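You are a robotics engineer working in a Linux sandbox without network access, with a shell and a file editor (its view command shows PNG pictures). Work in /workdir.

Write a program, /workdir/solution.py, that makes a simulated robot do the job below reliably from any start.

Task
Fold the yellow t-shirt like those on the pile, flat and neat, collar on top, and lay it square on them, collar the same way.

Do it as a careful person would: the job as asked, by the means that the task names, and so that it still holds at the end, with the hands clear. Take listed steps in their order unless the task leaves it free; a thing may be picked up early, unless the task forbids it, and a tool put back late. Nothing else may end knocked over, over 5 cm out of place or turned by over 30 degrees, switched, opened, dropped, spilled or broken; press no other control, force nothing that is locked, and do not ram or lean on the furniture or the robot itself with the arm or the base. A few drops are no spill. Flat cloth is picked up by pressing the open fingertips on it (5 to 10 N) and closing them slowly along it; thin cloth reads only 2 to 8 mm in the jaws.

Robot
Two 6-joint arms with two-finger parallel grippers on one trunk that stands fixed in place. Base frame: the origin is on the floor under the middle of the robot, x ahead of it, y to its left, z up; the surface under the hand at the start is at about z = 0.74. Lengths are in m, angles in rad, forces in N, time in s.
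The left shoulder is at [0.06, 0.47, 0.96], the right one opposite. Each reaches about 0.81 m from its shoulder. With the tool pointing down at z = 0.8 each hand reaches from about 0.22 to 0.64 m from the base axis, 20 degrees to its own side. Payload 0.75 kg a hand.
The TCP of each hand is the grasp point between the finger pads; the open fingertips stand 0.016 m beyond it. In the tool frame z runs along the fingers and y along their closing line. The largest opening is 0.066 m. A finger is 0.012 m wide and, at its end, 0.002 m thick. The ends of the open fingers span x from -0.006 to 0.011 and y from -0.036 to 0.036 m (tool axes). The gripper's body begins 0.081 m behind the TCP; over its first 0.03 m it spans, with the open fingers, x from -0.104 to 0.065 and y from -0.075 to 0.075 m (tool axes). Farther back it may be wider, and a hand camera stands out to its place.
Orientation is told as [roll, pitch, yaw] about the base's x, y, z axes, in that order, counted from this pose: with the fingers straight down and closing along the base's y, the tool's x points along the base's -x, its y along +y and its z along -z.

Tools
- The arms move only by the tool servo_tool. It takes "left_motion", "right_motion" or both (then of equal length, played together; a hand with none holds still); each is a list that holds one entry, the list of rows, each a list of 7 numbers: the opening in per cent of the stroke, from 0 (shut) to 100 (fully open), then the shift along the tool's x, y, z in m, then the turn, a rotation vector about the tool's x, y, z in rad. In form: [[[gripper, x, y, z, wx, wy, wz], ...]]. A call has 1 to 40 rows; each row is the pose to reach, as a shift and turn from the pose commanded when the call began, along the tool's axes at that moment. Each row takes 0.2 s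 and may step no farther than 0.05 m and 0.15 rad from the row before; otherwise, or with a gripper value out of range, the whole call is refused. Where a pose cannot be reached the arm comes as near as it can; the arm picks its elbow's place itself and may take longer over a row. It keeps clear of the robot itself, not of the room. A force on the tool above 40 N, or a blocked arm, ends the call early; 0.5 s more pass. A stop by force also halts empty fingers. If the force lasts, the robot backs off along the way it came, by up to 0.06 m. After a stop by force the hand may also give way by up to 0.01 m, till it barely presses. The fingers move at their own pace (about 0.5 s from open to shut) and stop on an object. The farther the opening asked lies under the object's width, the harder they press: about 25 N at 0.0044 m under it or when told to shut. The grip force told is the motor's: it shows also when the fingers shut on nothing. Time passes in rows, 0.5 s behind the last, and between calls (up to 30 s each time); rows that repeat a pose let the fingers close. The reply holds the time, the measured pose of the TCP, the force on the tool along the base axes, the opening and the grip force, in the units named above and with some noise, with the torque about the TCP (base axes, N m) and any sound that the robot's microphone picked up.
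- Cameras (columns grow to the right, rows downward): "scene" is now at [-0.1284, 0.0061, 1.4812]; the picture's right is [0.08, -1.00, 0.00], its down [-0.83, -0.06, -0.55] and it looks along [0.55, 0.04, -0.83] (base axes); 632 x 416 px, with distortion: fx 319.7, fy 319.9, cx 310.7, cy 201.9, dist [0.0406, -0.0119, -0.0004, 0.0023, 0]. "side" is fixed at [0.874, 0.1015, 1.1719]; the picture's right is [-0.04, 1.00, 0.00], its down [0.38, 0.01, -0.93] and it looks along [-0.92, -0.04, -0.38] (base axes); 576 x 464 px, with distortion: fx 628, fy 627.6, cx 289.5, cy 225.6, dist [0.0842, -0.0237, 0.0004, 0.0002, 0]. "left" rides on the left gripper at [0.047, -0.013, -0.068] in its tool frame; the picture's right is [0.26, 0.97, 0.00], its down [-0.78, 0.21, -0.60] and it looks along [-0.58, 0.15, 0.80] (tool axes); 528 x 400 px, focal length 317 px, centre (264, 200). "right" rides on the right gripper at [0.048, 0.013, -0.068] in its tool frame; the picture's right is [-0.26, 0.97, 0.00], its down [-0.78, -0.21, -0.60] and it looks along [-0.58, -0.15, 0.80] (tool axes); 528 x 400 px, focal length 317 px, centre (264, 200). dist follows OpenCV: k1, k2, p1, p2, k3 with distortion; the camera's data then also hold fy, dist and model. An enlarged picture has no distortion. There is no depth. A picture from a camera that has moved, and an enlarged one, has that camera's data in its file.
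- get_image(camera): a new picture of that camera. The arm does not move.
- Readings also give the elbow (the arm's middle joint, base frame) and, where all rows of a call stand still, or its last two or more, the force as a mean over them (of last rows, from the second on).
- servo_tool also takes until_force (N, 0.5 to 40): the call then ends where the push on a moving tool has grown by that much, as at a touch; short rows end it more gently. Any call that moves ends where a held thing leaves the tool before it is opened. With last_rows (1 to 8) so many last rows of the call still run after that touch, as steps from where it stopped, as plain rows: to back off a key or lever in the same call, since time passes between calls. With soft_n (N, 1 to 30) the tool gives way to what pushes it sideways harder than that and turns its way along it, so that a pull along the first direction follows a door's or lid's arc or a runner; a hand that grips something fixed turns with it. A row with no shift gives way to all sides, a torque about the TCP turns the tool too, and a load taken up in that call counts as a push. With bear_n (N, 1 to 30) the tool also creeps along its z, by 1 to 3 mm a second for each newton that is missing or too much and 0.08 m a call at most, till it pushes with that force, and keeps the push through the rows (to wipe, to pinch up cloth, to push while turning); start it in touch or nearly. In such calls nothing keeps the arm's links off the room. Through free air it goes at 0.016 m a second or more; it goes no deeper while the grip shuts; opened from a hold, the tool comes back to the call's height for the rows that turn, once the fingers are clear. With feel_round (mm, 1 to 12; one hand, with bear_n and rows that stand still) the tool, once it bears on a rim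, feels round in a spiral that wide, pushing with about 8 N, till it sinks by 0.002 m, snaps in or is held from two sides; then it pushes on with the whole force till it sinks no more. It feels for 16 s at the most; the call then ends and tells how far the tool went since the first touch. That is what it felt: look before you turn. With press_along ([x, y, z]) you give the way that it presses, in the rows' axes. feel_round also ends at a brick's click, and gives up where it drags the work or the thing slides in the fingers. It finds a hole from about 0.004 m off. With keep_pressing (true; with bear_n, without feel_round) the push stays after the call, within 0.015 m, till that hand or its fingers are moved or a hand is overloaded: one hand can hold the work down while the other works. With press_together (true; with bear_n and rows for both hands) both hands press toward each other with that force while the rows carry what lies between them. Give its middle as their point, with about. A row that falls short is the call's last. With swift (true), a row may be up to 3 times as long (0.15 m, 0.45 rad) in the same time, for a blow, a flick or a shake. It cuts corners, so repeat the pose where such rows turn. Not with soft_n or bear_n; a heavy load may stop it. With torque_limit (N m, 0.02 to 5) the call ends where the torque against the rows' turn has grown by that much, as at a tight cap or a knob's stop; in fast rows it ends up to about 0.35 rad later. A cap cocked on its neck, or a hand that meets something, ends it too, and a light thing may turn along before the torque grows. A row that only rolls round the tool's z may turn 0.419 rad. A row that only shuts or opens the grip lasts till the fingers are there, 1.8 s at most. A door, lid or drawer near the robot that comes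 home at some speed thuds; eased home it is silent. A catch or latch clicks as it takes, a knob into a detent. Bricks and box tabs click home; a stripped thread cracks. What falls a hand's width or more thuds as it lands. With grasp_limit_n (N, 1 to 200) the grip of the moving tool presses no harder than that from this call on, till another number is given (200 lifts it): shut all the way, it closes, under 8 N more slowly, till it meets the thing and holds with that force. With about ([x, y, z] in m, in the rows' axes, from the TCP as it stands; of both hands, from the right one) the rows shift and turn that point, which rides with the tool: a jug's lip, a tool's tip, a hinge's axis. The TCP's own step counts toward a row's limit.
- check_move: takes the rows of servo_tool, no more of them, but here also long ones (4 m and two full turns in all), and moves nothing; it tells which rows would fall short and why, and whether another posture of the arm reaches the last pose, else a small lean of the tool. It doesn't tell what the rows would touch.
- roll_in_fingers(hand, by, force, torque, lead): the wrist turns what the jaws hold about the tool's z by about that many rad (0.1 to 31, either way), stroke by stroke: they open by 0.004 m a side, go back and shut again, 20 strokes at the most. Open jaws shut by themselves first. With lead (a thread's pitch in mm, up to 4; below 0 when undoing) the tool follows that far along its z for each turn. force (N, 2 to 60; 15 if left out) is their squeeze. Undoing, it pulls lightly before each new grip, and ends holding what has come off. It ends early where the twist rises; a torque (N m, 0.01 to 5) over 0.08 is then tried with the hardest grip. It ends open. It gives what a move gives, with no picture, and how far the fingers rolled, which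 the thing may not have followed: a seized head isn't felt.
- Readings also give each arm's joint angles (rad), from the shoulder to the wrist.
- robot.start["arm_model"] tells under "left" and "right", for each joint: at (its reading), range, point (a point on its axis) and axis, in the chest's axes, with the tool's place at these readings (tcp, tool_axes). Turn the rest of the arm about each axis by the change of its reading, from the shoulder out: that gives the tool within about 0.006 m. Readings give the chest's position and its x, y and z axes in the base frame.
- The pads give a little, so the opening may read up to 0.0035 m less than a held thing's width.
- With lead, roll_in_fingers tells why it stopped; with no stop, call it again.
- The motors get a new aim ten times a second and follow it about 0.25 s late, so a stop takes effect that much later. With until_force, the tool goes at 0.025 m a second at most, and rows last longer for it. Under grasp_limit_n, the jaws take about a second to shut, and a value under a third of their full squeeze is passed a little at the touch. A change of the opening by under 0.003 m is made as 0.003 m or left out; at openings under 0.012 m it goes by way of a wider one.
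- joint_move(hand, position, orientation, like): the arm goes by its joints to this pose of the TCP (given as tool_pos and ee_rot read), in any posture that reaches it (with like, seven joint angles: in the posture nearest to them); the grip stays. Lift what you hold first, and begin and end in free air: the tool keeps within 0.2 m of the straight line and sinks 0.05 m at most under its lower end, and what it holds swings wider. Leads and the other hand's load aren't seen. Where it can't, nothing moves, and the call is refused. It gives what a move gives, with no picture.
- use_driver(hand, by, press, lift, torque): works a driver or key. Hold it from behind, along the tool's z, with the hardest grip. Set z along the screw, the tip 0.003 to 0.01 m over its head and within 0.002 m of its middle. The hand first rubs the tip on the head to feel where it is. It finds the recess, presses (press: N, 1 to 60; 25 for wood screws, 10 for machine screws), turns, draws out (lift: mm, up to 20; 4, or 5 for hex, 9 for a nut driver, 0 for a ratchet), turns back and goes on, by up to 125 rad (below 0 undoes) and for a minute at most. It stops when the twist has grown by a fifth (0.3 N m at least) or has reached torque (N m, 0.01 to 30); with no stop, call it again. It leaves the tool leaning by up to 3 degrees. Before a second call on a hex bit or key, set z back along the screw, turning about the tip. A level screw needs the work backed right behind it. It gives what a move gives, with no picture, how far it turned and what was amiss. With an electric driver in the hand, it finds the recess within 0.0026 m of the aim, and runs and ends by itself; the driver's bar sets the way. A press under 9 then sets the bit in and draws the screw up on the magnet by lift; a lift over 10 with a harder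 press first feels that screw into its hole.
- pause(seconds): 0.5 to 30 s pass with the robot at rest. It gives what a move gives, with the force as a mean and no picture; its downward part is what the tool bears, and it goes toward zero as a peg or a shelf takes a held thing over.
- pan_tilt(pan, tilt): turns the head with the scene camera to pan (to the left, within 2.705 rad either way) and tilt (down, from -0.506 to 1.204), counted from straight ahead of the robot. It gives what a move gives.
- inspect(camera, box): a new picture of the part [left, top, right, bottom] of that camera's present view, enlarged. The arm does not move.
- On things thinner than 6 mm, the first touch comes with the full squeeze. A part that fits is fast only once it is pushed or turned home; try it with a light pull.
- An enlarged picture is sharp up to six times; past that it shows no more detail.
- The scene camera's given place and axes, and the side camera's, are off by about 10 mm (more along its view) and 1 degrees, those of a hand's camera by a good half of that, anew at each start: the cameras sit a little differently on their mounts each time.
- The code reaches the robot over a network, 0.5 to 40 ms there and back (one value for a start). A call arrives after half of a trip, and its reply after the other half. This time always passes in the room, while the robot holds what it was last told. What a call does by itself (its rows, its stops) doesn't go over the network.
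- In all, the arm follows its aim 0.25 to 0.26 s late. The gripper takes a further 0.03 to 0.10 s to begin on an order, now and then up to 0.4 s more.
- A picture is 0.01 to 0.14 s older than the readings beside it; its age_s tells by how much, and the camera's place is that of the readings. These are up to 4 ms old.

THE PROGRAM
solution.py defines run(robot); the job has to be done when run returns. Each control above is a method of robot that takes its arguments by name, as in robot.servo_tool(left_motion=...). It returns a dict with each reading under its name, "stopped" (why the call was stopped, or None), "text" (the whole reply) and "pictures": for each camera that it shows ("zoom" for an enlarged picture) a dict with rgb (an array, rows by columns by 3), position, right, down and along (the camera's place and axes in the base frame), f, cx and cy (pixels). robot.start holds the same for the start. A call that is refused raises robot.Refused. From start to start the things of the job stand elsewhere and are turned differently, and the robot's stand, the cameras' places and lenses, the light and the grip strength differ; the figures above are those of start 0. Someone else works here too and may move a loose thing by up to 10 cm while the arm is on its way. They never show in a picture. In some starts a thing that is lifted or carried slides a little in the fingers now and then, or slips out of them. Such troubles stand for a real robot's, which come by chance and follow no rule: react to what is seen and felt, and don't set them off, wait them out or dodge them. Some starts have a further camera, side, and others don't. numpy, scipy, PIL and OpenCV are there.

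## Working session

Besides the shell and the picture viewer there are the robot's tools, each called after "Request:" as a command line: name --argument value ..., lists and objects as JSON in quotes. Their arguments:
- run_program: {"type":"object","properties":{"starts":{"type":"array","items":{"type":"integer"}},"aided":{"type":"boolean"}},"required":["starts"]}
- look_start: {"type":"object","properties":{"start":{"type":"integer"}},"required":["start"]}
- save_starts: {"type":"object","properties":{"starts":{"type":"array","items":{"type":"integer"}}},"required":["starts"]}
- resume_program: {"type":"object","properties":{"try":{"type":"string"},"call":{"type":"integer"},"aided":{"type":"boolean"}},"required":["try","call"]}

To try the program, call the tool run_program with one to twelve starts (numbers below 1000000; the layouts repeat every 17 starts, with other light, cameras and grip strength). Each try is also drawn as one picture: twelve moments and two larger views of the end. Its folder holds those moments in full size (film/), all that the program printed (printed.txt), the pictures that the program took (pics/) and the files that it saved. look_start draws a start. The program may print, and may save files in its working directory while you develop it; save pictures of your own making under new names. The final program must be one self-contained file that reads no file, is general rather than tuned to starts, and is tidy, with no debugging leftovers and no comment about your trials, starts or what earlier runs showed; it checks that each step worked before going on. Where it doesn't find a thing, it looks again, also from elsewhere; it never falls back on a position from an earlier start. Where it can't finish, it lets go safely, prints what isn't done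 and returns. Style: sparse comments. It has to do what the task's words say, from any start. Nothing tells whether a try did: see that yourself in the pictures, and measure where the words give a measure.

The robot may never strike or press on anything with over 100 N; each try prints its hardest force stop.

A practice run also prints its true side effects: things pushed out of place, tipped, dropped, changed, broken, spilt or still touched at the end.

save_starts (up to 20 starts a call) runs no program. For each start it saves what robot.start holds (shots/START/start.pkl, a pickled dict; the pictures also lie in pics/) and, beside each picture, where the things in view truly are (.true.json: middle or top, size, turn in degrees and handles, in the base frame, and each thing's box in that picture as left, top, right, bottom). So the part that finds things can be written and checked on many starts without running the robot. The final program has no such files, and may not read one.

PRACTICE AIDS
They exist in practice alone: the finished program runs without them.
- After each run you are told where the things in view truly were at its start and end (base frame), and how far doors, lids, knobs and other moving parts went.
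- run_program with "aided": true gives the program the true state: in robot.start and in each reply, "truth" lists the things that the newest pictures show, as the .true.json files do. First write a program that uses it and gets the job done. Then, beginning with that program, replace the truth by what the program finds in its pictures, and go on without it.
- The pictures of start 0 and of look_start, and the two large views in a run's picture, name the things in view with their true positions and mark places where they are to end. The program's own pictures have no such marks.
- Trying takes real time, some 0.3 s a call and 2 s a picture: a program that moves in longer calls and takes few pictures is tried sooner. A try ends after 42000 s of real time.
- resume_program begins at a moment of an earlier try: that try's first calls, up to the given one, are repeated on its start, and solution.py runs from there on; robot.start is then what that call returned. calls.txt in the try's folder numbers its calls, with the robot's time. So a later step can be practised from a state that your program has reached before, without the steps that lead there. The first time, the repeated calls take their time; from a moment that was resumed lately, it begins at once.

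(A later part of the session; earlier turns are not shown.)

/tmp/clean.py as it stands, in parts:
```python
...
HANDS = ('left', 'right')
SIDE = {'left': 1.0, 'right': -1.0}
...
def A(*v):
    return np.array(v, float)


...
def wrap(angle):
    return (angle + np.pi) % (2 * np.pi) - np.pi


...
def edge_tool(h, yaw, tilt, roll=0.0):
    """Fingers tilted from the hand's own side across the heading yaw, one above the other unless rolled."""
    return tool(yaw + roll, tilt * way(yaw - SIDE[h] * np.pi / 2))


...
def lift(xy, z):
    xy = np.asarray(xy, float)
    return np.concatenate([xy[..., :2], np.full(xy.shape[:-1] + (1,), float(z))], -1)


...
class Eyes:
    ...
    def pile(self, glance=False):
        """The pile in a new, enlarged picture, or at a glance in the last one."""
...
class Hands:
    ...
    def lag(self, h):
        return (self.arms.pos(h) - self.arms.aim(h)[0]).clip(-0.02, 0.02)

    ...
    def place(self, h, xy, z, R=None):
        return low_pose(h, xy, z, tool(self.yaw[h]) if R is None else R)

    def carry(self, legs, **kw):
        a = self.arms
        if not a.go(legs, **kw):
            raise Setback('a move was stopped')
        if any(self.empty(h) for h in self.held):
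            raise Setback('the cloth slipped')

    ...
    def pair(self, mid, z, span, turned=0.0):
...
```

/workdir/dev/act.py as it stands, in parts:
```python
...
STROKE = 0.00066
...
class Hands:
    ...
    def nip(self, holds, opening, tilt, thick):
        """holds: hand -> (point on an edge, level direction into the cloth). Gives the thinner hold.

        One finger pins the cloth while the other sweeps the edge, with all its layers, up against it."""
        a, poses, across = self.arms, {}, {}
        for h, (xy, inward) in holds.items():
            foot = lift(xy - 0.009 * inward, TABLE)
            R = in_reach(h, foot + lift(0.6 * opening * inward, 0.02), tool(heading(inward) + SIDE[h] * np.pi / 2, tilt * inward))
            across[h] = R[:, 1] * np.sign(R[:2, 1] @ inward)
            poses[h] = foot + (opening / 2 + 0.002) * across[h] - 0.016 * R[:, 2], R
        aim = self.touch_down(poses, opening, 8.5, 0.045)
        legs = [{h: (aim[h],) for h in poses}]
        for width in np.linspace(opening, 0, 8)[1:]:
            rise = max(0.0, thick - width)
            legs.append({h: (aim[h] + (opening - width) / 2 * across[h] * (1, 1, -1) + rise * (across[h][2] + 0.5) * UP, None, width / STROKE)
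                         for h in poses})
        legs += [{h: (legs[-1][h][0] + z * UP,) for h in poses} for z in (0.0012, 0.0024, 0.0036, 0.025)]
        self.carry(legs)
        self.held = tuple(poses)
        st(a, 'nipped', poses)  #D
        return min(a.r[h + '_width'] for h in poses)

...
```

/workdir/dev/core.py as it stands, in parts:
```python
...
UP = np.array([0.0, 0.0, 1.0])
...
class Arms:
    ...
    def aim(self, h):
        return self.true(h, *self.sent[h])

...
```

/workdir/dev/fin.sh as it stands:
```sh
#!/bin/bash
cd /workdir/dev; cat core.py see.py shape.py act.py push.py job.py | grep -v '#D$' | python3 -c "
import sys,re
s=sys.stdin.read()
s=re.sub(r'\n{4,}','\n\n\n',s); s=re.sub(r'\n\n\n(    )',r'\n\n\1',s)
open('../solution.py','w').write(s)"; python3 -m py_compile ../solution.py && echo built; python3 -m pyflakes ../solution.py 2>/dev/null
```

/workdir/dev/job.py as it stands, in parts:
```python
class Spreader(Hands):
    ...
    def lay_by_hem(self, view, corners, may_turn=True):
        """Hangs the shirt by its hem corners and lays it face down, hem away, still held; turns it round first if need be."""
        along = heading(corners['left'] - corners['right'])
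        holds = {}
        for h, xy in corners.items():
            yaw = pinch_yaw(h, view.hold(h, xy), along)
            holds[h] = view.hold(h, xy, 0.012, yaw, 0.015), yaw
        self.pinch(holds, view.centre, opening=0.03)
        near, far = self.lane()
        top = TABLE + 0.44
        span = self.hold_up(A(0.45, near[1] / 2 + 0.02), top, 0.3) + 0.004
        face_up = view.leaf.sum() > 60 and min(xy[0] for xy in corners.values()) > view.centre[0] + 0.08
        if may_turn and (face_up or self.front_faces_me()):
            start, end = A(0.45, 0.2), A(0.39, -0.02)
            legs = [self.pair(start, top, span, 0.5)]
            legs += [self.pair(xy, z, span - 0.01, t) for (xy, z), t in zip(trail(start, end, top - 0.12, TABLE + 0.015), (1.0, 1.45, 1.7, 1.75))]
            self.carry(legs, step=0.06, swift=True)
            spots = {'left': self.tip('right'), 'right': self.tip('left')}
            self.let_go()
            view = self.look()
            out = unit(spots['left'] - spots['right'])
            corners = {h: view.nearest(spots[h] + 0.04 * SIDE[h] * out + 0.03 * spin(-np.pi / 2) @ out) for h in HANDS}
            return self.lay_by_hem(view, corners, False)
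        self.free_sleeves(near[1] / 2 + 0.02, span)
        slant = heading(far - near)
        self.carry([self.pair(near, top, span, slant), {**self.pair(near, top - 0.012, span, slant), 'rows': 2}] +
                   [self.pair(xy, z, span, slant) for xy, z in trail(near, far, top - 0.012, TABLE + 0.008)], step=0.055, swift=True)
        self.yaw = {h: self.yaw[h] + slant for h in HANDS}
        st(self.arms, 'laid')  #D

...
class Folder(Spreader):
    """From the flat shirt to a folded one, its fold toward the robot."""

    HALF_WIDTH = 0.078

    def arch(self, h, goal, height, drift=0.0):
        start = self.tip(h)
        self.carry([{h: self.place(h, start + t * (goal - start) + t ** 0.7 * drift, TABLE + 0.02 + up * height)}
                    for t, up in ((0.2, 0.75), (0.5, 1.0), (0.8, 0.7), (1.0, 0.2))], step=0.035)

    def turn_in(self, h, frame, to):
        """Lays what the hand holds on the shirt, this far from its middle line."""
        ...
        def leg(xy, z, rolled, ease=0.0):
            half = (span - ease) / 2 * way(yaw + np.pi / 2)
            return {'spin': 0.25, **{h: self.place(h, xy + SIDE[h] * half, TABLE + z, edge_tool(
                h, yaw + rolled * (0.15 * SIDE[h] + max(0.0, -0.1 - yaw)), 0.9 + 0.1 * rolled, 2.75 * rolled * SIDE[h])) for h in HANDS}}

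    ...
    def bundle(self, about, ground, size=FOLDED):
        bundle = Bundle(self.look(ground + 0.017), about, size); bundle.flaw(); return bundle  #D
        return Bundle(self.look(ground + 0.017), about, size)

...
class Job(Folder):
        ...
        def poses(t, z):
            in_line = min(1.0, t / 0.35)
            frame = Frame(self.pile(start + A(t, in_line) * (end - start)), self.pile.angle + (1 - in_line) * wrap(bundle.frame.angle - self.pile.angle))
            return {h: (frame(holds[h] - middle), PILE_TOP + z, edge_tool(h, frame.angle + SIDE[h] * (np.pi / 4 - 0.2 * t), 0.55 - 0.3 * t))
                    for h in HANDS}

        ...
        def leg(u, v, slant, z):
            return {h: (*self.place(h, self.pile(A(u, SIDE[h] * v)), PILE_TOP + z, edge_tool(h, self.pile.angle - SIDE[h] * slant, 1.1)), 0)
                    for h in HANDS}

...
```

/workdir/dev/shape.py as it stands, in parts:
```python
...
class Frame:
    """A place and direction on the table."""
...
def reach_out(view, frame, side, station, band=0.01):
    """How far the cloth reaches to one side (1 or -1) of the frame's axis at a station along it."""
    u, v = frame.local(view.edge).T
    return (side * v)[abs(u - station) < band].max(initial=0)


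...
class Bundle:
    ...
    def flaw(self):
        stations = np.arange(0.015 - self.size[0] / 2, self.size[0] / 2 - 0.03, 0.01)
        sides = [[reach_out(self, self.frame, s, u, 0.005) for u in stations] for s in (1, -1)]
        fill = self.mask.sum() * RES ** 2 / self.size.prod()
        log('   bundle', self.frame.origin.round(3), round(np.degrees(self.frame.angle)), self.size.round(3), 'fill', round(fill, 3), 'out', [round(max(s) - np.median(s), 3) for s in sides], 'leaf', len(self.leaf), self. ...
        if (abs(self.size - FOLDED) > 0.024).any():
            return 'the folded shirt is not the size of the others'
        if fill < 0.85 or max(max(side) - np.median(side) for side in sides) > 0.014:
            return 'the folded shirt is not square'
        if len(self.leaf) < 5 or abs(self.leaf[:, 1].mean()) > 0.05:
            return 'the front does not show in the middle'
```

```bash
cd /workdir/dev; sed -i 's/view.leaf.sum() > 60 and/view.leaf.sum() > 40 and/' job.py; cd ../runs; for d in 030_start* 026_start10[0-5]; do echo "== $d"; awk '/profile left/{a=$0} /profile right/{b=$0} /^tuck/{print} /^hem end/{print a; print b; n=2} /   bundle/{if(n==2){print; n=1}; prev=$0} /^on pile/{print prev}' $d/log.txt | sed 's/np.float64//g' | cut -c1-110; done; grep -n "HALF_WIDTH =" 0*_start*/solution.py | awk -F'[_:]' '{print $1, $NF}' | uniq
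```

```text
== 030_start137
   profile left [79, 82, 84, 87, 88, 88, 85, 72]
   profile right [84, 82, 80, 82, 81, 79, 79, 75]
   bundle [ 0.626 -0.013] 0 [0.22  0.186] fill 0.88 out [(0.002), (0.008)] leaf 183 [ 0.023 -0.012]
   bundle [ 0.345 -0.011] 10 [0.219 0.188] fill 0.905 out [(0.002), (0.002)] leaf 162 [ 0.005 -0.015]
== 030_start138
   profile left [91, 91, 91, 92, 91, 88, 79, 69]
   profile right [68, 70, 71, 72, 73, 75, 74, 65]
   bundle [0.634 0.001] -1 [0.217 0.184] fill 0.904 out [(0.004), (0.008)] leaf 142 [ 0.001 -0.015]
   bundle [0.351 0.009] 9 [0.217 0.187] fill 0.892 out [(0.002), (0.004)] leaf 140 [-0.015 -0.014]
== 030_start140
   profile left [104, 104, 102, 99, 95, 87, 92, 90]
   profile right [68, 71, 75, 83, 88, 89, 89, 87]
   bundle [0.612 0.002] -5 [0.224 0.202] fill 0.885 out [(0.002), (0.005)] leaf 85 [ 0.005 -0.014]
   bundle [0.349 0.031] -7 [0.226 0.207] fill 0.875 out [(0.005), (0.006)] leaf 86 [-0.008 -0.014]
== 030_start142
   profile left [94, 95, 94, 92, 92, 92, 96, 96]
   profile right [69, 72, 77, 83, 86, 83, 72, 60]
   bundle [0.625 0.011] 0 [0.214 0.186] fill 0.916 out [(0.0), (0.006)] leaf 147 [ 0.007 -0.012]
   profile left [85, 83, 84, 83, 84, 84, 86, 83]
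   profile right [84, 86, 88, 86, 86, 85, 86, 86]
   bundle [ 0.61  -0.002] -2 [0.224 0.199] fill 0.896 out [(0.003), (0.002)] leaf 136 [ 0.016 -0.012]
   bundle [ 0.354 -0.003] 0 [0.224 0.206] fill 0.899 out [(0.002), (0.0)] leaf 136 [-0.002 -0.012]
== 030_start144
   profile left [109, 108, 106, 103, 99, 95, 90, 76]
   profile right [65, 60, 72, 79, 84, 85, 81, 77]
   bundle [0.632 0.006] -13 [0.218 0.205] fill 0.893 out [(0.001), (0.004)] leaf 65 [-0.011 -0.009]
   profile left [89, 90, 91, 92, 93, 92, 92, 95]
   profile right [80, 80, 81, 85, 86, 86, 84, 83]
   bundle [0.609 0.002] 0 [0.23  0.204] fill 0.885 out [(0.002), (0.0)] leaf 108 [ 0.01  -0.023]
   bundle [ 0.333 -0.001] 2 [0.221 0.206] fill 0.91 out [(0.003), (0.002)] leaf 114 [ 0.001 -0.018]
== 030_start145
   profile left [79, 84, 85, 85, 86, 87, 82, 67]
   profile right [82, 84, 84, 85, 86, 85, 85, 82]
   bundle [ 0.619 -0.001] -1 [0.217 0.189] fill 0.895 out [(0.004), (0.005)] leaf 160 [ 0.014 -0.019]
   bundle [ 0.345 -0.002] -1 [0.218 0.197] fill 0.906 out [(0.002), (0.003)] leaf 155 [-0.003 -0.011]
== 030_start146
   profile left [104, 103, 101, 98, 96, 93, 86, 79]
   profile right [73, 76, 79, 84, 87, 89, 88, 87]
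   bundle [ 0.63  -0.004] -6 [0.229 0.2  ] fill 0.904 out [(0.002), (0.005)] leaf 123 [ 0.001 -0.012]
   bundle [0.373 0.025] -10 [0.221 0.205] fill 0.908 out [(0.004), (0.003)] leaf 141 [-0.01  -0.014]
== 030_start147
   profile left [81, 84, 85, 86, 87, 84, 81, 72]
   profile right [83, 82, 80, 81, 83, 84, 85, 83]
   bundle [0.616 0.005] 2 [0.221 0.185] fill 0.892 out [(0.001), (0.003)] leaf 63 [ 0.015 -0.01 ]
   bundle [0.349 0.001] 0 [0.214 0.198] fill 0.879 out [(0.002), (0.004)] leaf 71 [ 0.    -0.008]
== 030_start148
   profile left [98, 97, 95, 94, 94, 90, 82, 75]
   profile right [70, 70, 71, 77, 83, 86, 85, 81]
   bundle [ 0.608 -0.001] 2 [0.227 0.181] fill 0.901 out [(0.001), (0.003)] leaf 141 [ 0.009 -0.008]
   bundle [ 0.348 -0.005] 3 [0.224 0.195] fill 0.892 out [(0.003), (0.006)] leaf 136 [-0.002 -0.005]
== 030_start149
   profile left [83, 85, 85, 86, 85, 83, 83, 72]
   profile right [78, 77, 78, 84, 88, 89, 88, 82]
   bundle [ 0.619 -0.002] 0 [0.234 0.18 ] fill 0.873 out [(0.002), (0.002)] leaf 117 [ 0.013 -0.014]
   bundle [ 0.348 -0.004] 0 [0.22  0.192] fill 0.905 out [(0.002), (0.0)] leaf 131 [ 0.002 -0.007]
== 030_start150
   profile left [84, 85, 86, 83, 80, 76, 78, 71]
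   profile right [84, 84, 83, 80, 81, 81, 83, 82]
   bundle [0.619 0.019] -7 [0.225 0.191] fill 0.876 out [(0.004), (0.002)] leaf 68 [ 0.009 -0.011]
   bundle [0.34  0.058] 3 [0.223 0.194] fill 0.882 out [(0.005), (0.001)] leaf 67 [-0.001 -0.016]
== 030_start152
   profile left [76, 82, 84, 86, 88, 84, 79, 70]
   profile right [79, 81, 82, 82, 83, 83, 84, 84]
   bundle [0.607 0.008] -9 [0.223 0.195] fill 0.88 out [(0.006), (0.005)] leaf 162 [ 0.014 -0.012]
   bundle [0.341 0.049] -18 [0.22  0.202] fill 0.881 out [(0.002), (0.004)] leaf 151 [ 0.002 -0.004]
== 026_start100
   profile left [82, 83, 82, 82, 81, 82, 85, 91]
   profile right [91, 90, 86, 84, 82, 81, 81, 79]
   bundle [0.618 0.001] 3 [0.235 0.199] fill 0.874 out [(0.002), (0.004)] leaf 115 [ 0.002 -0.008]
   bundle [ 0.344 -0.026] -2 [0.223 0.213] fill 0.891 out [(0.002), (0.005)] leaf 117 [-0.015  0.   ]
== 026_start101
   profile left [84, 87, 83, 83, 82, 81, 85, 86]
   profile right [77, 78, 80, 82, 83, 83, 82, 79]
   bundle [0.607 0.023] -8 [0.228 0.19 ] fill 0.892 out [(0.004), (0.003)] leaf 137 [ 0.011 -0.022]
== 026_start102
   profile left [78, 78, 77, 81, 81, 82, 85, 83]
   profile right [72, 75, 78, 81, 84, 83, 87, 85]
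   bundle [ 0.618 -0.003] -1 [0.224 0.179] fill 0.903 out [(0.002), (0.002)] leaf 131 [-0.009 -0.024]
   bundle [0.347 0.001] -1 [0.217 0.185] fill 0.917 out [(0.003), (0.002)] leaf 128 [-0.021 -0.024]
== 026_start103
   profile left [83, 83, 81, 83, 83, 89, 90, 90]
   profile right [88, 86, 86, 86, 86, 87, 85, 77]
   bundle [0.615 0.005] 0 [0.223 0.193] fill 0.9 out [(0.003), (0.005)] leaf 120 [ 0.003 -0.02 ]
   bundle [0.343 0.005] -3 [0.217 0.198] fill 0.906 out [(0.004), (0.006)] leaf 124 [-0.007 -0.017]
== 026_start104
   profile left [89, 90, 90, 88, 92, 91, 89, 89]
   profile right [85, 85, 87, 89, 89, 86, 80, 70]
   bundle [0.622 0.001] 5 [0.219 0.194] fill 0.895 out [(0.004), (0.005)] leaf 114 [ 0.015 -0.019]
   bundle [ 0.353 -0.022] 10 [0.214 0.205] fill 0.91 out [(0.004), (0.006)] leaf 147 [-0.004 -0.017]
== 026_start105
   profile left [101, 103, 101, 97, 95, 93, 87, 79]
   profile right [73, 72, 72, 78, 83, 85, 86, 82]
   bundle [0.616 0.007] -8 [0.218 0.199] fill 0.896 out [(0.002), (0.003)] leaf 150 [-0.003 -0.01 ]
   bundle [0.353 0.043] -6 [0.216 0.211] fill 0.901 out [(0.006), (0.004)] leaf 127 [-0.021 -0.016]
020 WIDTH = 0.087
024 WIDTH = 0.083
025 WIDTH = 0.083
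026 WIDTH = 0.081
027 WIDTH = 0.078
028 WIDTH = 0.078
029 WIDTH = 0.078
030 WIDTH = 0.078
031 WIDTH = 0.078
```

```bash
cd /workdir/dev; sed -i 's/HALF_WIDTH = 0.078/HALF_WIDTH = 0.075/' job.py; sed -i 's/(abs(self.size - FOLDED) > 0.024).any()/(abs(self.size - FOLDED) > 0.022).any()/' shape.py; ./fin.sh; cp ../solution.py /tmp/clean.py; diff clean_031.py ../solution.py; python3 dry.py 9 0:redo 2>&1 | grep -v "JOINT\|^--"; awk 'length>150{print FILENAME": "FNR": "length}' ../solution.py
```

```text
built
311,312c311,312
< def leaf_in(im, cloth):
<     """Mask of the green leaf that is printed on the yellow shirt's front."""
---
> def leaf_in(im, cloth, margin=0.2):
>     """Mask of the green leaf that is printed on the yellow shirt's front; with a smaller margin, shadows may pass for it."""
317c317
<     greener = g / r > min(np.median((g / r)[cloth]) + 0.12, 1.04)
---
>     greener = g / r > min(np.median((g / r)[cloth]), 0.92) + margin
379a380
>         self.im = im
658c659
<         self.leaf = self.frame.local(GRID[view.leaf & ~near_to(~self.mask, 10)])
---
>         self.leaf = self.frame.local(GRID[leaf_in(view.im, ~near_to(~self.mask, 10), 0.12)])
664c665
<         if (abs(self.size - FOLDED) > 0.024).any():
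---
>         if (abs(self.size - FOLDED) > 0.022).any():
1046c1047
<         face_up = view.leaf.sum() > 60 and min(xy[0] for xy in corners.values()) > view.centre[0] + 0.08
---
>         face_up = view.leaf.sum() > 40 and min(xy[0] for xy in corners.values()) > view.centre[0] + 0.08
1103c1104,1105
<         if match.score > 0.5 and collar > 0.7 and abs(match.frame.angle) > 2.8 and match.frame.origin[0] < 0.295 and view.leaf.sum() < 15:
---
>         on_chest = np.linalg.norm(GRID[view.leaf] - match.frame(A(-0.12, 0)), axis=1) < 0.07
>         if match.score > 0.5 and collar > 0.7 and abs(match.frame.angle) > 2.8 and match.frame.origin[0] < 0.295 and on_chest.sum() < 15:
1156c1158
<     HALF_WIDTH = 0.078
---
>     HALF_WIDTH = 0.075
===== 9
Done: the folded shirt lies on the pile.
   end t 133 off [0.007 0.005] 5
===== 0:redo
Setback: the shirt does not lie square on the pile
Done: the folded shirt lies on the pile.
   end t 410 off [ 0.001 -0.007] -6
../solution.py: 843: 154
../solution.py: 1363: 153
../solution.py: 1421: 153
```

```bash
cd /workdir/dev; sed -n '843p;1363p;1421p' ../solution.py; python3 - <<'E'
s=open('core.py').read()
if not s.startswith('"""'):
    s='''"""Spreads out the yellow t-shirt, folds it like those on the pile and lays it square on them."""

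'''+s
open('core.py','w').write(s)
s=open('act.py').read()
s=s.replace('''            legs.append({h: (aim[h] + (opening - width) / 2 * across[h] * (1, 1, -1) + rise * (across[h][2] + 0.5) * UP, None, width / STROKE)
                         for h in poses})''','''            shift = {h: (opening - width) / 2 * across[h] * (1, 1, -1) + rise * (across[h][2] + 0.5) * UP for h in poses}
            legs.append({h: (aim[h] + shift[h], None, width / STROKE) for h in poses})''')
open('act.py','w').write(s)
E
./fin.sh; awk 'length>140{print FNR": "$0}' ../solution.py
```

```text
        legs = [{h: (a.aim(h)[0] + A(-0.3 * out, SIDE[h] * out, up), None, 45) for h in HANDS} for out, up in ((0, 0.008), (0.024, 0.025), (0.034, 0.08))]
            frame = Frame(self.pile(start + A(t, in_line) * (end - start)), self.pile.angle + (1 - in_line) * wrap(bundle.frame.angle - self.pile.angle))
            self.carry([{'left': (lift(xy, z),)} for xy, z in ((view.points[i], 1.2), (A(0.45, 0.33), 1.2), (A(0.5, 0.36), 0.8))], step=0.06, swift=True)
built
256:                 cost = np.maximum(cost, np.maximum(ang / leg.get('spin', spin), np.linalg.norm(to[h][0] - now[h][0]) / 24 / leg.get('step', step)))
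631:     slope, offset = theilslopes([(reach_out(view, frame, 1, u) - reach_out(view, frame, -1, u)) / 2 for u in stations], stations, method='joint')[:2]
731:         stops += [{h: (A(x, SIDE[h] * 0.09), edge_tool(h, 0.0, 1.0, SIDE[h] * roll)) for h in HANDS} for x, roll in ((0.64, 2.0), (0.47, 1.4))]
774:         self.carry(above + [{**{h: (p + hover * UP, R, opening / STROKE) for h, (p, R) in poses.items()}, 'step': 0.04}], step=0.1, swift=True)
845:         legs = [{h: (a.aim(h)[0] + A(-0.3 * out, SIDE[h] * out, up), None, 45) for h in HANDS} for out, up in ((0, 0.008), (0.024, 0.025), (0.034, 0.08))]
859:         self.carry({h: self.place(h, xy - 0.7 * self.lag(h)[:2].clip(-0.012, 0.012), z - 0.004, R) for h, (xy, z, R) in goals.items()}, step=0.02)
1053:             legs += [self.pair(xy, z, span - 0.01, t) for (xy, z), t in zip(trail(start, end, top - 0.12, TABLE + 0.015), (1.0, 1.45, 1.7, 1.75))]
1250:         self.carry([leg(start + t * (goal - start), *rest) for t, *rest in fall] + [{**leg(goal, 0.026, 1.0), 'step': 0.025}], step=0.035, swift=True)
1365:             frame = Frame(self.pile(start + A(t, in_line) * (end - start)), self.pile.angle + (1 - in_line) * wrap(bundle.frame.angle - self.pile.angle))
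1423:             self.carry([{'left': (lift(xy, z),)} for xy, z in ((view.points[i], 1.2), (A(0.45, 0.33), 1.2), (A(0.5, 0.36), 0.8))], step=0.06, swift=True)
```

```bash
cd /workdir/dev; python3 - <<'E'
def rep(f,*pairs):
    s=open(f).read()
    for a,b in pairs:
        assert s.count(a)==1,(f,a); s=s.replace(a,b)
    open(f,'w').write(s)
rep('core.py',("""                cost = np.maximum(cost, np.maximum(ang / leg.get('spin', spin), np.linalg.norm(to[h][0] - now[h][0]) / 24 / leg.get('step', step)))
""","""                run = np.linalg.norm(to[h][0] - now[h][0]) / 24
                cost = np.maximum(cost, np.maximum(ang / leg.get('spin', spin), run / leg.get('step', step)))
"""))
rep('shape.py',("""    slope, offset = theilslopes([(reach_out(view, frame, 1, u) - reach_out(view, frame, -1, u)) / 2 for u in stations], stations, method='joint')[:2]
""","""    middles = [(reach_out(view, frame, 1, u) - reach_out(view, frame, -1, u)) / 2 for u in stations]
    slope, offset = theilslopes(middles, stations, method='joint')[:2]
"""))
rep('act.py',("""        stops += [{h: (A(x, SIDE[h] * 0.09), edge_tool(h, 0.0, 1.0, SIDE[h] * roll)) for h in HANDS} for x, roll in ((0.64, 2.0), (0.47, 1.4))]
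""","""        stops += [{h: (A(x, SIDE[h] * 0.09), edge_tool(h, 0.0, 1.0, SIDE[h] * roll)) for h in HANDS}
                  for x, roll in ((0.64, 2.0), (0.47, 1.4))]
"""),("""        self.carry(above + [{**{h: (p + hover * UP, R, opening / STROKE) for h, (p, R) in poses.items()}, 'step': 0.04}], step=0.1, swift=True)
""","""        near = {h: (p + hover * UP, R, opening / STROKE) for h, (p, R) in poses.items()}
        self.carry(above + [{**near, 'step': 0.04}], step=0.1, swift=True)
"""),("""None, 45) for h in HANDS} for out, up in""","""None, 45) for h in HANDS}
                for out, up in"""),
("""        self.carry({h: self.place(h, xy - 0.7 * self.lag(h)[:2].clip(-0.012, 0.012), z - 0.004, R) for h, (xy, z, R) in goals.items()}, step=0.02)
""","""        self.carry({h: self.place(h, xy - 0.7 * self.lag(h)[:2].clip(-0.012, 0.012), z - 0.004, R)
                    for h, (xy, z, R) in goals.items()}, step=0.02)
"""))
rep('job.py',("""            legs += [self.pair(xy, z, span - 0.01, t) for (xy, z), t in zip(""","""            legs += [self.pair(xy, z, span - 0.01, t)
                     for (xy, z), t in zip("""),
("""for t, *rest in fall] + [{**leg(goal, 0.026, 1.0), 'step': 0.025}], step=0.035, swift=True)""","""for t, *rest in fall] + [{**leg(goal, 0.026, 1.0), 'step': 0.025}],
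                   step=0.035, swift=True)"""),
("""            frame = Frame(self.pile(start + A(t, in_line) * (end - start)), self.pile.angle + (1 - in_line) * wrap(bundle.frame.angle - self.pile.angle))
""","""            angle = self.pile.angle + (1 - in_line) * wrap(bundle.frame.angle - self.pile.angle)
            frame = Frame(self.pile(start + A(t, in_line) * (end - start)), angle)
"""),("""            self.carry([{'left': (lift(xy, z),)} for xy, z in ((view.points[i], 1.2), (A(0.45, 0.33), 1.2), (A(0.5, 0.36), 0.8))], step=0.06, swift=True)
""","""            route = (view.points[i], 1.2), (A(0.45, 0.33), 1.2), (A(0.5, 0.36), 0.8)
            self.carry([{'left': (lift(xy, z),)} for xy, z in route], step=0.06, swift=True)
"""))
E
./fin.sh; cp ../solution.py /tmp/clean.py; awk 'length>140{print FNR": "$0}' ../solution.py; python3 dry.py 9 0:redo 2>&1 | grep -v "JOINT\|^--"; grep -n "log(\|open(\|imwrite\|truth\|V(\|time\.\|sys\." ../solution.py; head -20 ../solution.py; tail -32 ../solution.py; python3 - <<'E'
import ast,re
s=open('/workdir/solution.py').read(); t=ast.parse(s)
names=[n.name for n in ast.walk(t) if isinstance(n,(ast.FunctionDef,ast.ClassDef))]+[x.id for n in t.body if isinstance(n,ast.Assign) for tg in n.targets for x in ast.walk(tg) if isinstance(x,ast.Name)]
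print('unused:',[n for n in names if len(re.findall(r'\b'+n+r'\b',s))<2])
E
```

```text
built
===== 9
Done: the folded shirt lies on the pile.
   end t 133 off [0.007 0.005] 5
===== 0:redo
Setback: the shirt does not lie square on the pile
Done: the folded shirt lies on the pile.
   end t 410 off [ 0.001 -0.007] -6
"""Spreads out the yellow t-shirt, folds it like those on the pile and lays it square on them."""

from contextlib import suppress

import cv2
import numpy as np
from scipy.optimize import least_squares
from scipy.spatial import cKDTree
from scipy.spatial.transform import Rotation as Rot
from scipy.stats import theilslopes

HANDS = ('left', 'right')
SIDE = {'left': 1.0, 'right': -1.0}
DOWN = np.diag([-1.0, 1.0, -1.0])
UP = np.array([0.0, 0.0, 1.0])
TABLE = 0.74
PILE_TOP = TABLE + 0.042


class Setback(Exception):
        if not self.slide_pile(self.find_pile, self.home, Pushes(ANY_LEAN, view.edge[::25]), 0.02, 0.17):
            raise Setback('the pile would not slide back')
        self.pile_away = False

    def do(self, tries=4):
        self.calibrate()
        self.home = self.find_pile()
        for self.tries_left in reversed(range(tries)):
            try:
                view, frame = self.fold_sides(self.spread())
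                self.fold_half(view, frame)
                bundle = self.stack(wrap(frame.angle + np.pi))
                break
            except Setback as why:
                print('Setback:', why)
                self.put_down()
                if self.pile_away:
                    self.clear_up()
                if not self.tries_left:
                    raise
        self.return_pile(bundle)


def run(robot):
    job = Job(robot)
    try:
        job.do()
    except (Setback, robot.Refused) as why:
        job.put_down()
        print('Not done: the shirt is not folded on the pile in its place;', why)
        return
    print('Not quite done: ' + '; '.join(sorted(job.flaws)) if job.flaws else 'Done: the folded shirt lies on the pile.')
unused: ['__call__']
```

Request:
run_program --starts '[221,222,223,224,226,228,230,231,233,235,236,237]'

```text
start 221: the program ran to its end; ended at 225 s after 230 calls; force stops 0; side effects: none; picture: runs/032_start221/film.png
truly, at the start (base frame, m): yellow t-shirt middle [0.356, 0.144, 0.768], its own corners (two of the hem, then the upper outer ends) [[0.292, 0.159, 0.742], [0.325, 0.073, 0.742], [0.356, 0.047, 0.741], [0.309, 0.224, 0.741]], the middle of its top edge [0.456, 0.127, 0.742], 20% lying open
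truly, at the end (base frame, m): yellow t-shirt middle [0.491, -0.378, 0.794], its own corners (two of the hem, then the upper outer ends) [[0.584, -0.366, 0.792], [0.565, -0.409, 0.79], [0.487, -0.348, 0.789], [0.508, -0.362, 0.797]], the middle of its top edge [0.606, -0.396, 0.783], 28% lying open; folded white t-shirt middle [0.502, -0.384, 0.771], turned -100.0 degrees; folded green t-shirt middle [0.515, -0.393, 0.75], turned -101.0 degrees
Done: the folded shirt lies on the pile.

start 222: the program ran to its end; ended at 252 s after 251 calls; force stops 0; side effects: none; picture: runs/032_start222/film.png
truly, at the start (base frame, m): yellow t-shirt middle [0.31, 0.058, 0.768], its own corners (two of the hem, then the upper outer ends) [[0.25, 0.085, 0.742], [0.266, -0.005, 0.742], [0.292, -0.037, 0.741], [0.278, 0.146, 0.741]], the middle of its top edge [0.406, 0.024, 0.742], 20% lying open; folded white t-shirt middle [0.41, -0.449, 0.771], turned -60.0 degrees; folded green t-shirt middle [0.406, -0.451, 0.75], turned -62.0 degrees
truly, at the end (base frame, m): yellow t-shirt middle [0.401, -0.461, 0.795], its own corners (two of the hem, then the upper outer ends) [[0.498, -0.404, 0.794], [0.514, -0.466, 0.802], [0.394, -0.489, 0.79], [0.355, -0.442, 0.791]], the middle of its top edge [0.483, -0.407, 0.792], 28% lying open; folded white t-shirt middle [0.408, -0.459, 0.771], turned -66.0 degrees; folded green t-shirt middle [0.405, -0.46, 0.75], turned -68.0 degrees
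Done: the folded shirt lies on the pile.

start 223: the program ran to its end; ended at 525 s after 412 calls; force stops 0; side effects: none; picture: runs/032_start223/film.png
truly, at the start (base frame, m): yellow t-shirt middle [0.432, 0.026, 0.768], its own corners (two of the hem, then the upper outer ends) [[0.381, 0.067, 0.742], [0.372, -0.024, 0.742], [0.389, -0.061, 0.741], [0.424, 0.119, 0.741]], the middle of its top edge [0.515, -0.033, 0.742], 21% lying open; folded white t-shirt middle [0.43, -0.359, 0.771], turned -68.0 degrees; folded green t-shirt middle [0.428, -0.356, 0.75], turned -70.0 degrees
truly, at the end (base frame, m): yellow t-shirt middle [0.422, -0.363, 0.795], its own corners (two of the hem, then the upper outer ends) [[0.518, -0.302, 0.796], [0.518, -0.359, 0.792], [0.408, -0.339, 0.799], [0.447, -0.401, 0.801]], the middle of its top edge [0.522, -0.322, 0.8], 26% lying open; folded white t-shirt middle [0.434, -0.359, 0.771], turned -72.0 degrees; folded green t-shirt middle [0.435, -0.359, 0.75], turned -72.0 degrees
Setback: the sides are not folded evenly
Setback: a move was stopped
Done: the folded shirt lies on the pile.

start 224: the program ran to its end; ended at 231 s after 227 calls; force stops 0; side effects: none; picture: runs/032_start224/film.png
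truly, at the start (base frame, m): yellow t-shirt middle [0.407, 0.064, 0.768], its own corners (two of the hem, then the upper outer ends) [[0.342, 0.072, 0.742], [0.383, -0.01, 0.742], [0.417, -0.032, 0.741], [0.351, 0.139, 0.741]], the middle of its top edge [0.508, 0.058, 0.742], 20% lying open; folded white t-shirt middle [0.476, -0.321, 0.771], turned -75.0 degrees; folded green t-shirt middle [0.475, -0.312, 0.75], turned -78.0 degrees
truly, at the end (base frame, m): yellow t-shirt middle [0.465, -0.327, 0.796], its own corners (two of the hem, then the upper outer ends) [[0.544, -0.287, 0.792], [0.538, -0.339, 0.8], [0.442, -0.333, 0.786], [0.456, -0.341, 0.81]], the middle of its top edge [0.572, -0.296, 0.783], 28% lying open; folded white t-shirt middle [0.476, -0.329, 0.771], turned -77.0 degrees; folded green t-shirt middle [0.486, -0.321, 0.75], turned -78.0 degrees
Done: the folded shirt lies on the pile.

start 226: the program ran to its end; ended at 237 s after 232 calls; force stops 0; side effects: none; picture: runs/032_start226/film.png
truly, at the start (base frame, m): yellow t-shirt middle [0.369, -0.013, 0.768], its own corners (two of the hem, then the upper outer ends) [[0.304, -0.004, 0.742], [0.344, -0.087, 0.742], [0.378, -0.109, 0.741], [0.314, 0.062, 0.741]], the middle of its top edge [0.47, -0.02, 0.742], 21% lying open; folded white t-shirt middle [0.395, -0.503, 0.771], turned -105.0 degrees; folded green t-shirt middle [0.393, -0.5, 0.75], turned -107.0 degrees
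truly, at the end (base frame, m): yellow t-shirt middle [0.381, -0.499, 0.796], its own corners (two of the hem, then the upper outer ends) [[0.478, -0.512, 0.797], [0.442, -0.559, 0.798], [0.352, -0.5, 0.786], [0.376, -0.49, 0.789]], the middle of its top edge [0.485, -0.531, 0.79], 27% lying open; folded white t-shirt middle [0.386, -0.498, 0.771], turned -107.0 degrees; folded green t-shirt middle [0.385, -0.502, 0.75], turned -107.0 degrees
Done: the folded shirt lies on the pile.

start 228: the program ran to its end; ended at 219 s after 223 calls; force stops 0; side effects: none; picture: runs/032_start228/film.png
truly, at the start (base frame, m): yellow t-shirt middle [0.435, 0.064, 0.768], its own corners (two of the hem, then the upper outer ends) [[0.379, 0.098, 0.742], [0.384, 0.006, 0.742], [0.407, -0.028, 0.741], [0.413, 0.155, 0.741]], the middle of its top edge [0.527, 0.02, 0.742], 21% lying open
truly, at the end (base frame, m): yellow t-shirt middle [0.37, -0.467, 0.795], its own corners (two of the hem, then the upper outer ends) [[0.467, -0.48, 0.793], [0.433, -0.531, 0.799], [0.316, -0.499, 0.791], [0.349, -0.509, 0.803]], the middle of its top edge [0.481, -0.492, 0.787], 27% lying open; folded white t-shirt middle [0.384, -0.468, 0.771], turned -113.0 degrees; folded green t-shirt middle [0.384, -0.466, 0.75], turned -113.0 degrees
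Done: the folded shirt lies on the pile.

start 230: the program ran to its end; ended at 197 s after 193 calls; force stops 0; side effects: none; picture: runs/032_start230/film.png
truly, at the start (base frame, m): yellow t-shirt middle [0.437, 0.112, 0.768], its own corners (two of the hem, then the upper outer ends) [[0.377, 0.139, 0.742], [0.393, 0.048, 0.742], [0.42, 0.017, 0.741], [0.404, 0.2, 0.741]], the middle of its top edge [0.533, 0.079, 0.742], 20% lying open; folded white t-shirt middle [0.387, -0.295, 0.771], turned -65.0 degrees; folded green t-shirt middle [0.384, -0.294, 0.75], turned -68.0 degrees
truly, at the end (base frame, m): yellow t-shirt middle [0.376, -0.297, 0.795], its own corners (two of the hem, then the upper outer ends) [[0.461, -0.231, 0.796], [0.466, -0.3, 0.795], [0.359, -0.312, 0.786], [0.386, -0.333, 0.801]], the middle of its top edge [0.469, -0.245, 0.796], 28% lying open; folded white t-shirt middle [0.383, -0.292, 0.771], turned -71.0 degrees; folded green t-shirt middle [0.382, -0.29, 0.75], turned -73.0 degrees
Done: the folded shirt lies on the pile.

start 231: the program ran to its end; ended at 252 s after 246 calls; force stops 0; side effects: none; picture: runs/032_start231/film.png
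truly, at the start (base frame, m): yellow t-shirt middle [0.408, 0.106, 0.768], its own corners (two of the hem, then the upper outer ends) [[0.343, 0.097, 0.742], [0.405, 0.028, 0.742], [0.444, 0.016, 0.741], [0.335, 0.163, 0.741]], the middle of its top edge [0.508, 0.127, 0.742], 21% lying open
truly, at the end (base frame, m): yellow t-shirt middle [0.5, -0.379, 0.794], its own corners (two of the hem, then the upper outer ends) [[0.584, -0.338, 0.794], [0.585, -0.417, 0.792], [0.51, -0.359, 0.786], [0.536, -0.417, 0.802]], the middle of its top edge [0.61, -0.377, 0.783], 29% lying open; folded white t-shirt middle [0.5, -0.37, 0.771], turned -86.0 degrees; folded green t-shirt middle [0.517, -0.366, 0.75], turned -86.0 degrees
Done: the folded shirt lies on the pile.

start 233: the program ran to its end; ended at 235 s after 224 calls; force stops 0; side effects: none; picture: runs/032_start233/film.png
truly, at the start (base frame, m): yellow t-shirt middle [0.42, 0.076, 0.768], its own corners (two of the hem, then the upper outer ends) [[0.355, 0.088, 0.742], [0.392, 0.004, 0.742], [0.425, -0.021, 0.741], [0.368, 0.154, 0.741]], the middle of its top edge [0.521, 0.065, 0.742], 20% lying open; folded white t-shirt middle [0.461, -0.359, 0.771], turned -88.0 degrees; folded green t-shirt middle [0.459, -0.355, 0.75], turned -90.0 degrees
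truly, at the end (base frame, m): yellow t-shirt middle [0.457, -0.372, 0.795], its own corners (two of the hem, then the upper outer ends) [[0.543, -0.355, 0.797], [0.544, -0.411, 0.789], [0.442, -0.406, 0.786], [0.48, -0.379, 0.786]], the middle of its top edge [0.565, -0.366, 0.789], 28% lying open; folded white t-shirt middle [0.459, -0.368, 0.771], turned -90.0 degrees; folded green t-shirt middle [0.47, -0.368, 0.75], turned -90.0 degrees
Done: the folded shirt lies on the pile.

start 235: the program ran to its end; ended at 264 s after 252 calls; force stops 1, the hardest at 40 N; side effects: none; picture: runs/032_start235/film.png
truly, at the start (base frame, m): yellow t-shirt middle [0.363, 0.149, 0.768], its own corners (two of the hem, then the upper outer ends) [[0.304, 0.177, 0.742], [0.317, 0.087, 0.742], [0.342, 0.054, 0.741], [0.334, 0.238, 0.741]], the middle of its top edge [0.458, 0.111, 0.742], 20% lying open; folded white t-shirt middle [0.407, -0.255, 0.771], turned -57.0 degrees; folded green t-shirt middle [0.402, -0.256, 0.75], turned -59.0 degrees
truly, at the end (base frame, m): yellow t-shirt middle [0.411, -0.263, 0.795], its own corners (two of the hem, then the upper outer ends) [[0.487, -0.192, 0.797], [0.523, -0.25, 0.791], [0.453, -0.285, 0.806], [0.398, -0.267, 0.786]], the middle of its top edge [0.49, -0.205, 0.806], 27% lying open; folded white t-shirt middle [0.417, -0.253, 0.771], turned -56.0 degrees; folded green t-shirt middle [0.414, -0.258, 0.75], turned -57.0 degrees
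Done: the folded shirt lies on the pile.

start 236: the program ran to its end; ended at 238 s after 243 calls; force stops 0; side effects: none; picture: runs/032_start236/film.png
truly, at the start (base frame, m): yellow t-shirt middle [0.389, 0.152, 0.768], its own corners (two of the hem, then the upper outer ends) [[0.327, 0.173, 0.742], [0.352, 0.085, 0.742], [0.381, 0.056, 0.741], [0.349, 0.237, 0.741]], the middle of its top edge [0.488, 0.127, 0.742], 21% lying open; folded white t-shirt middle [0.449, -0.37, 0.771], turned -99.0 degrees; folded green t-shirt middle [0.448, -0.371, 0.75], turned -102.0 degrees
truly, at the end (base frame, m): yellow t-shirt middle [0.428, -0.374, 0.794], its own corners (two of the hem, then the upper outer ends) [[0.545, -0.383, 0.797], [0.504, -0.429, 0.79], [0.364, -0.384, 0.794], [0.396, -0.328, 0.793]], the middle of its top edge [0.524, -0.398, 0.806], 28% lying open; folded white t-shirt middle [0.434, -0.373, 0.771], turned -101.0 degrees; folded green t-shirt middle [0.439, -0.376, 0.75], turned -98.0 degrees
Done: the folded shirt lies on the pile.

start 237: the program ran to its end; ended at 360 s after 315 calls; force stops 0; side effects: none; picture: runs/032_start237/film.png
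truly, at the start (base frame, m): yellow t-shirt middle [0.478, 0.121, 0.768], its own corners (two of the hem, then the upper outer ends) [[0.421, 0.152, 0.742], [0.43, 0.061, 0.742], [0.453, 0.028, 0.741], [0.453, 0.211, 0.741]], the middle of its top edge [0.571, 0.08, 0.742], 20% lying open; folded white t-shirt middle [0.46, -0.297, 0.771], turned -101.0 degrees; folded green t-shirt middle [0.459, -0.297, 0.75], turned -103.0 degrees
truly, at the end (base frame, m): yellow t-shirt middle [0.455, -0.293, 0.795], its own corners (two of the hem, then the upper outer ends) [[0.555, -0.27, 0.802], [0.549, -0.33, 0.801], [0.389, -0.356, 0.79], [0.454, -0.3, 0.786]], the middle of its top edge [0.563, -0.304, 0.795], 28% lying open; folded white t-shirt middle [0.463, -0.291, 0.771], turned -98.0 degrees; folded green t-shirt middle [0.474, -0.298, 0.75], turned -97.0 degrees
Done: the folded shirt lies on the pile.
```

```bash
cd /workdir/dev; cmp ../solution.py ../runs/032_start221/solution.py && echo same; cp ../solution.py clean_032.py; cp ../solution.py /tmp/clean.py; cat > ../runs/032_truth.txt <<'E'
221 0.502 -0.384 -100
222 0.408 -0.459 -66
223 0.434 -0.359 -72
224 0.476 -0.329 -77
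226 0.386 -0.498 -107
228 0.384 -0.468 -113
230 0.383 -0.292 -71
231 0.5 -0.37 -86
233 0.459 -0.368 -90
235 0.417 -0.253 -56
236 0.434 -0.373 -101
237 0.463 -0.291 -98
E
python3 endm.py 032; for k in 223 235 237; do echo "== $k"; cat ../runs/032_start$k/printed.txt; grep -v "servo_tool$\|inspect$\|get_image$" ../runs/032_start$k/calls.txt | head; done
```

```text
same
221 size [0.225 0.195] mid [-8.  3.] turn -1 edges [[-6.0, 0.0], [-7.0, 6.0]] | pile moved 15 mm 3 deg; cam -0.8 None
222 size [0.233 0.218] mid [ 6. 10.] turn -2 edges [[4.0, -6.0], [13.0, 24.0]] | pile moved 10 mm -6 deg; cam 0.9 the folded shirt is not the size of the others
223 size [0.214 0.202] mid [-4.  5.] turn 4 edges [[1.0, -3.0], [-8.0, 14.0]] | pile moved 4 mm -4 deg; cam 1.4 None
224 size [0.212 0.187] mid [-6. 11.] turn -2 edges [[2.0, 11.0], [-12.0, 9.0]] | pile moved 8 mm -2 deg; cam -1.9 None
226 size [0.217 0.19 ] mid [-1. -2.] turn -4 edges [[5.0, -0.0], [-0.0, -2.0]] | pile moved 10 mm -2 deg; cam -1.7 None
228 size [0.224 0.193] mid [-7.  1.] turn 3 edges [[-3.0, -4.0], [-5.0, 1.0]] | pile moved 9 mm 0 deg; cam -0.5 None
230 size [0.218 0.204] mid [-3.  2.] turn -1 edges [[3.0, -6.0], [-9.0, 9.0]] | pile moved 5 mm -5 deg; cam 0.6 None
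231 size [0.212 0.202] mid [-1. -2.] turn -4 edges [[7.0, -8.0], [-6.0, 4.0]] | pile moved 8 mm -4 deg; cam -1.7 None
233 size [0.216 0.197] mid [-0.  0.] turn 1 edges [[8.0, -3.0], [-5.0, 4.0]] | pile moved 9 mm -2 deg; cam -2.0 None
235 size [0.213 0.197] mid [-5.  2.] turn -1 edges [[4.0, -2.0], [-11.0, 5.0]] | pile moved 10 mm 1 deg; cam 0.8 None
236 size [0.227 0.203] mid [3. 0.] turn -11 edges [[-4.0, -8.0], [11.0, 6.0]] | pile moved 16 mm -2 deg; cam 0.4 None
237 size [0.233 0.216] mid [-1. -4.] turn -2 edges [[-2.0, -18.0], [1.0, 7.0]] | pile moved 7 mm 3 deg; cam 0.6 the folded shirt is not the size of the others
== 223
Setback: the sides are not folded evenly
Setback: a move was stopped
Done: the folded shirt lies on the pile.
2 2.8 s pan_tilt
== 235
Done: the folded shirt lies on the pile.
2 2.8 s pan_tilt
== 237
Done: the folded shirt lies on the pile.
2 2.7 s pan_tilt
```

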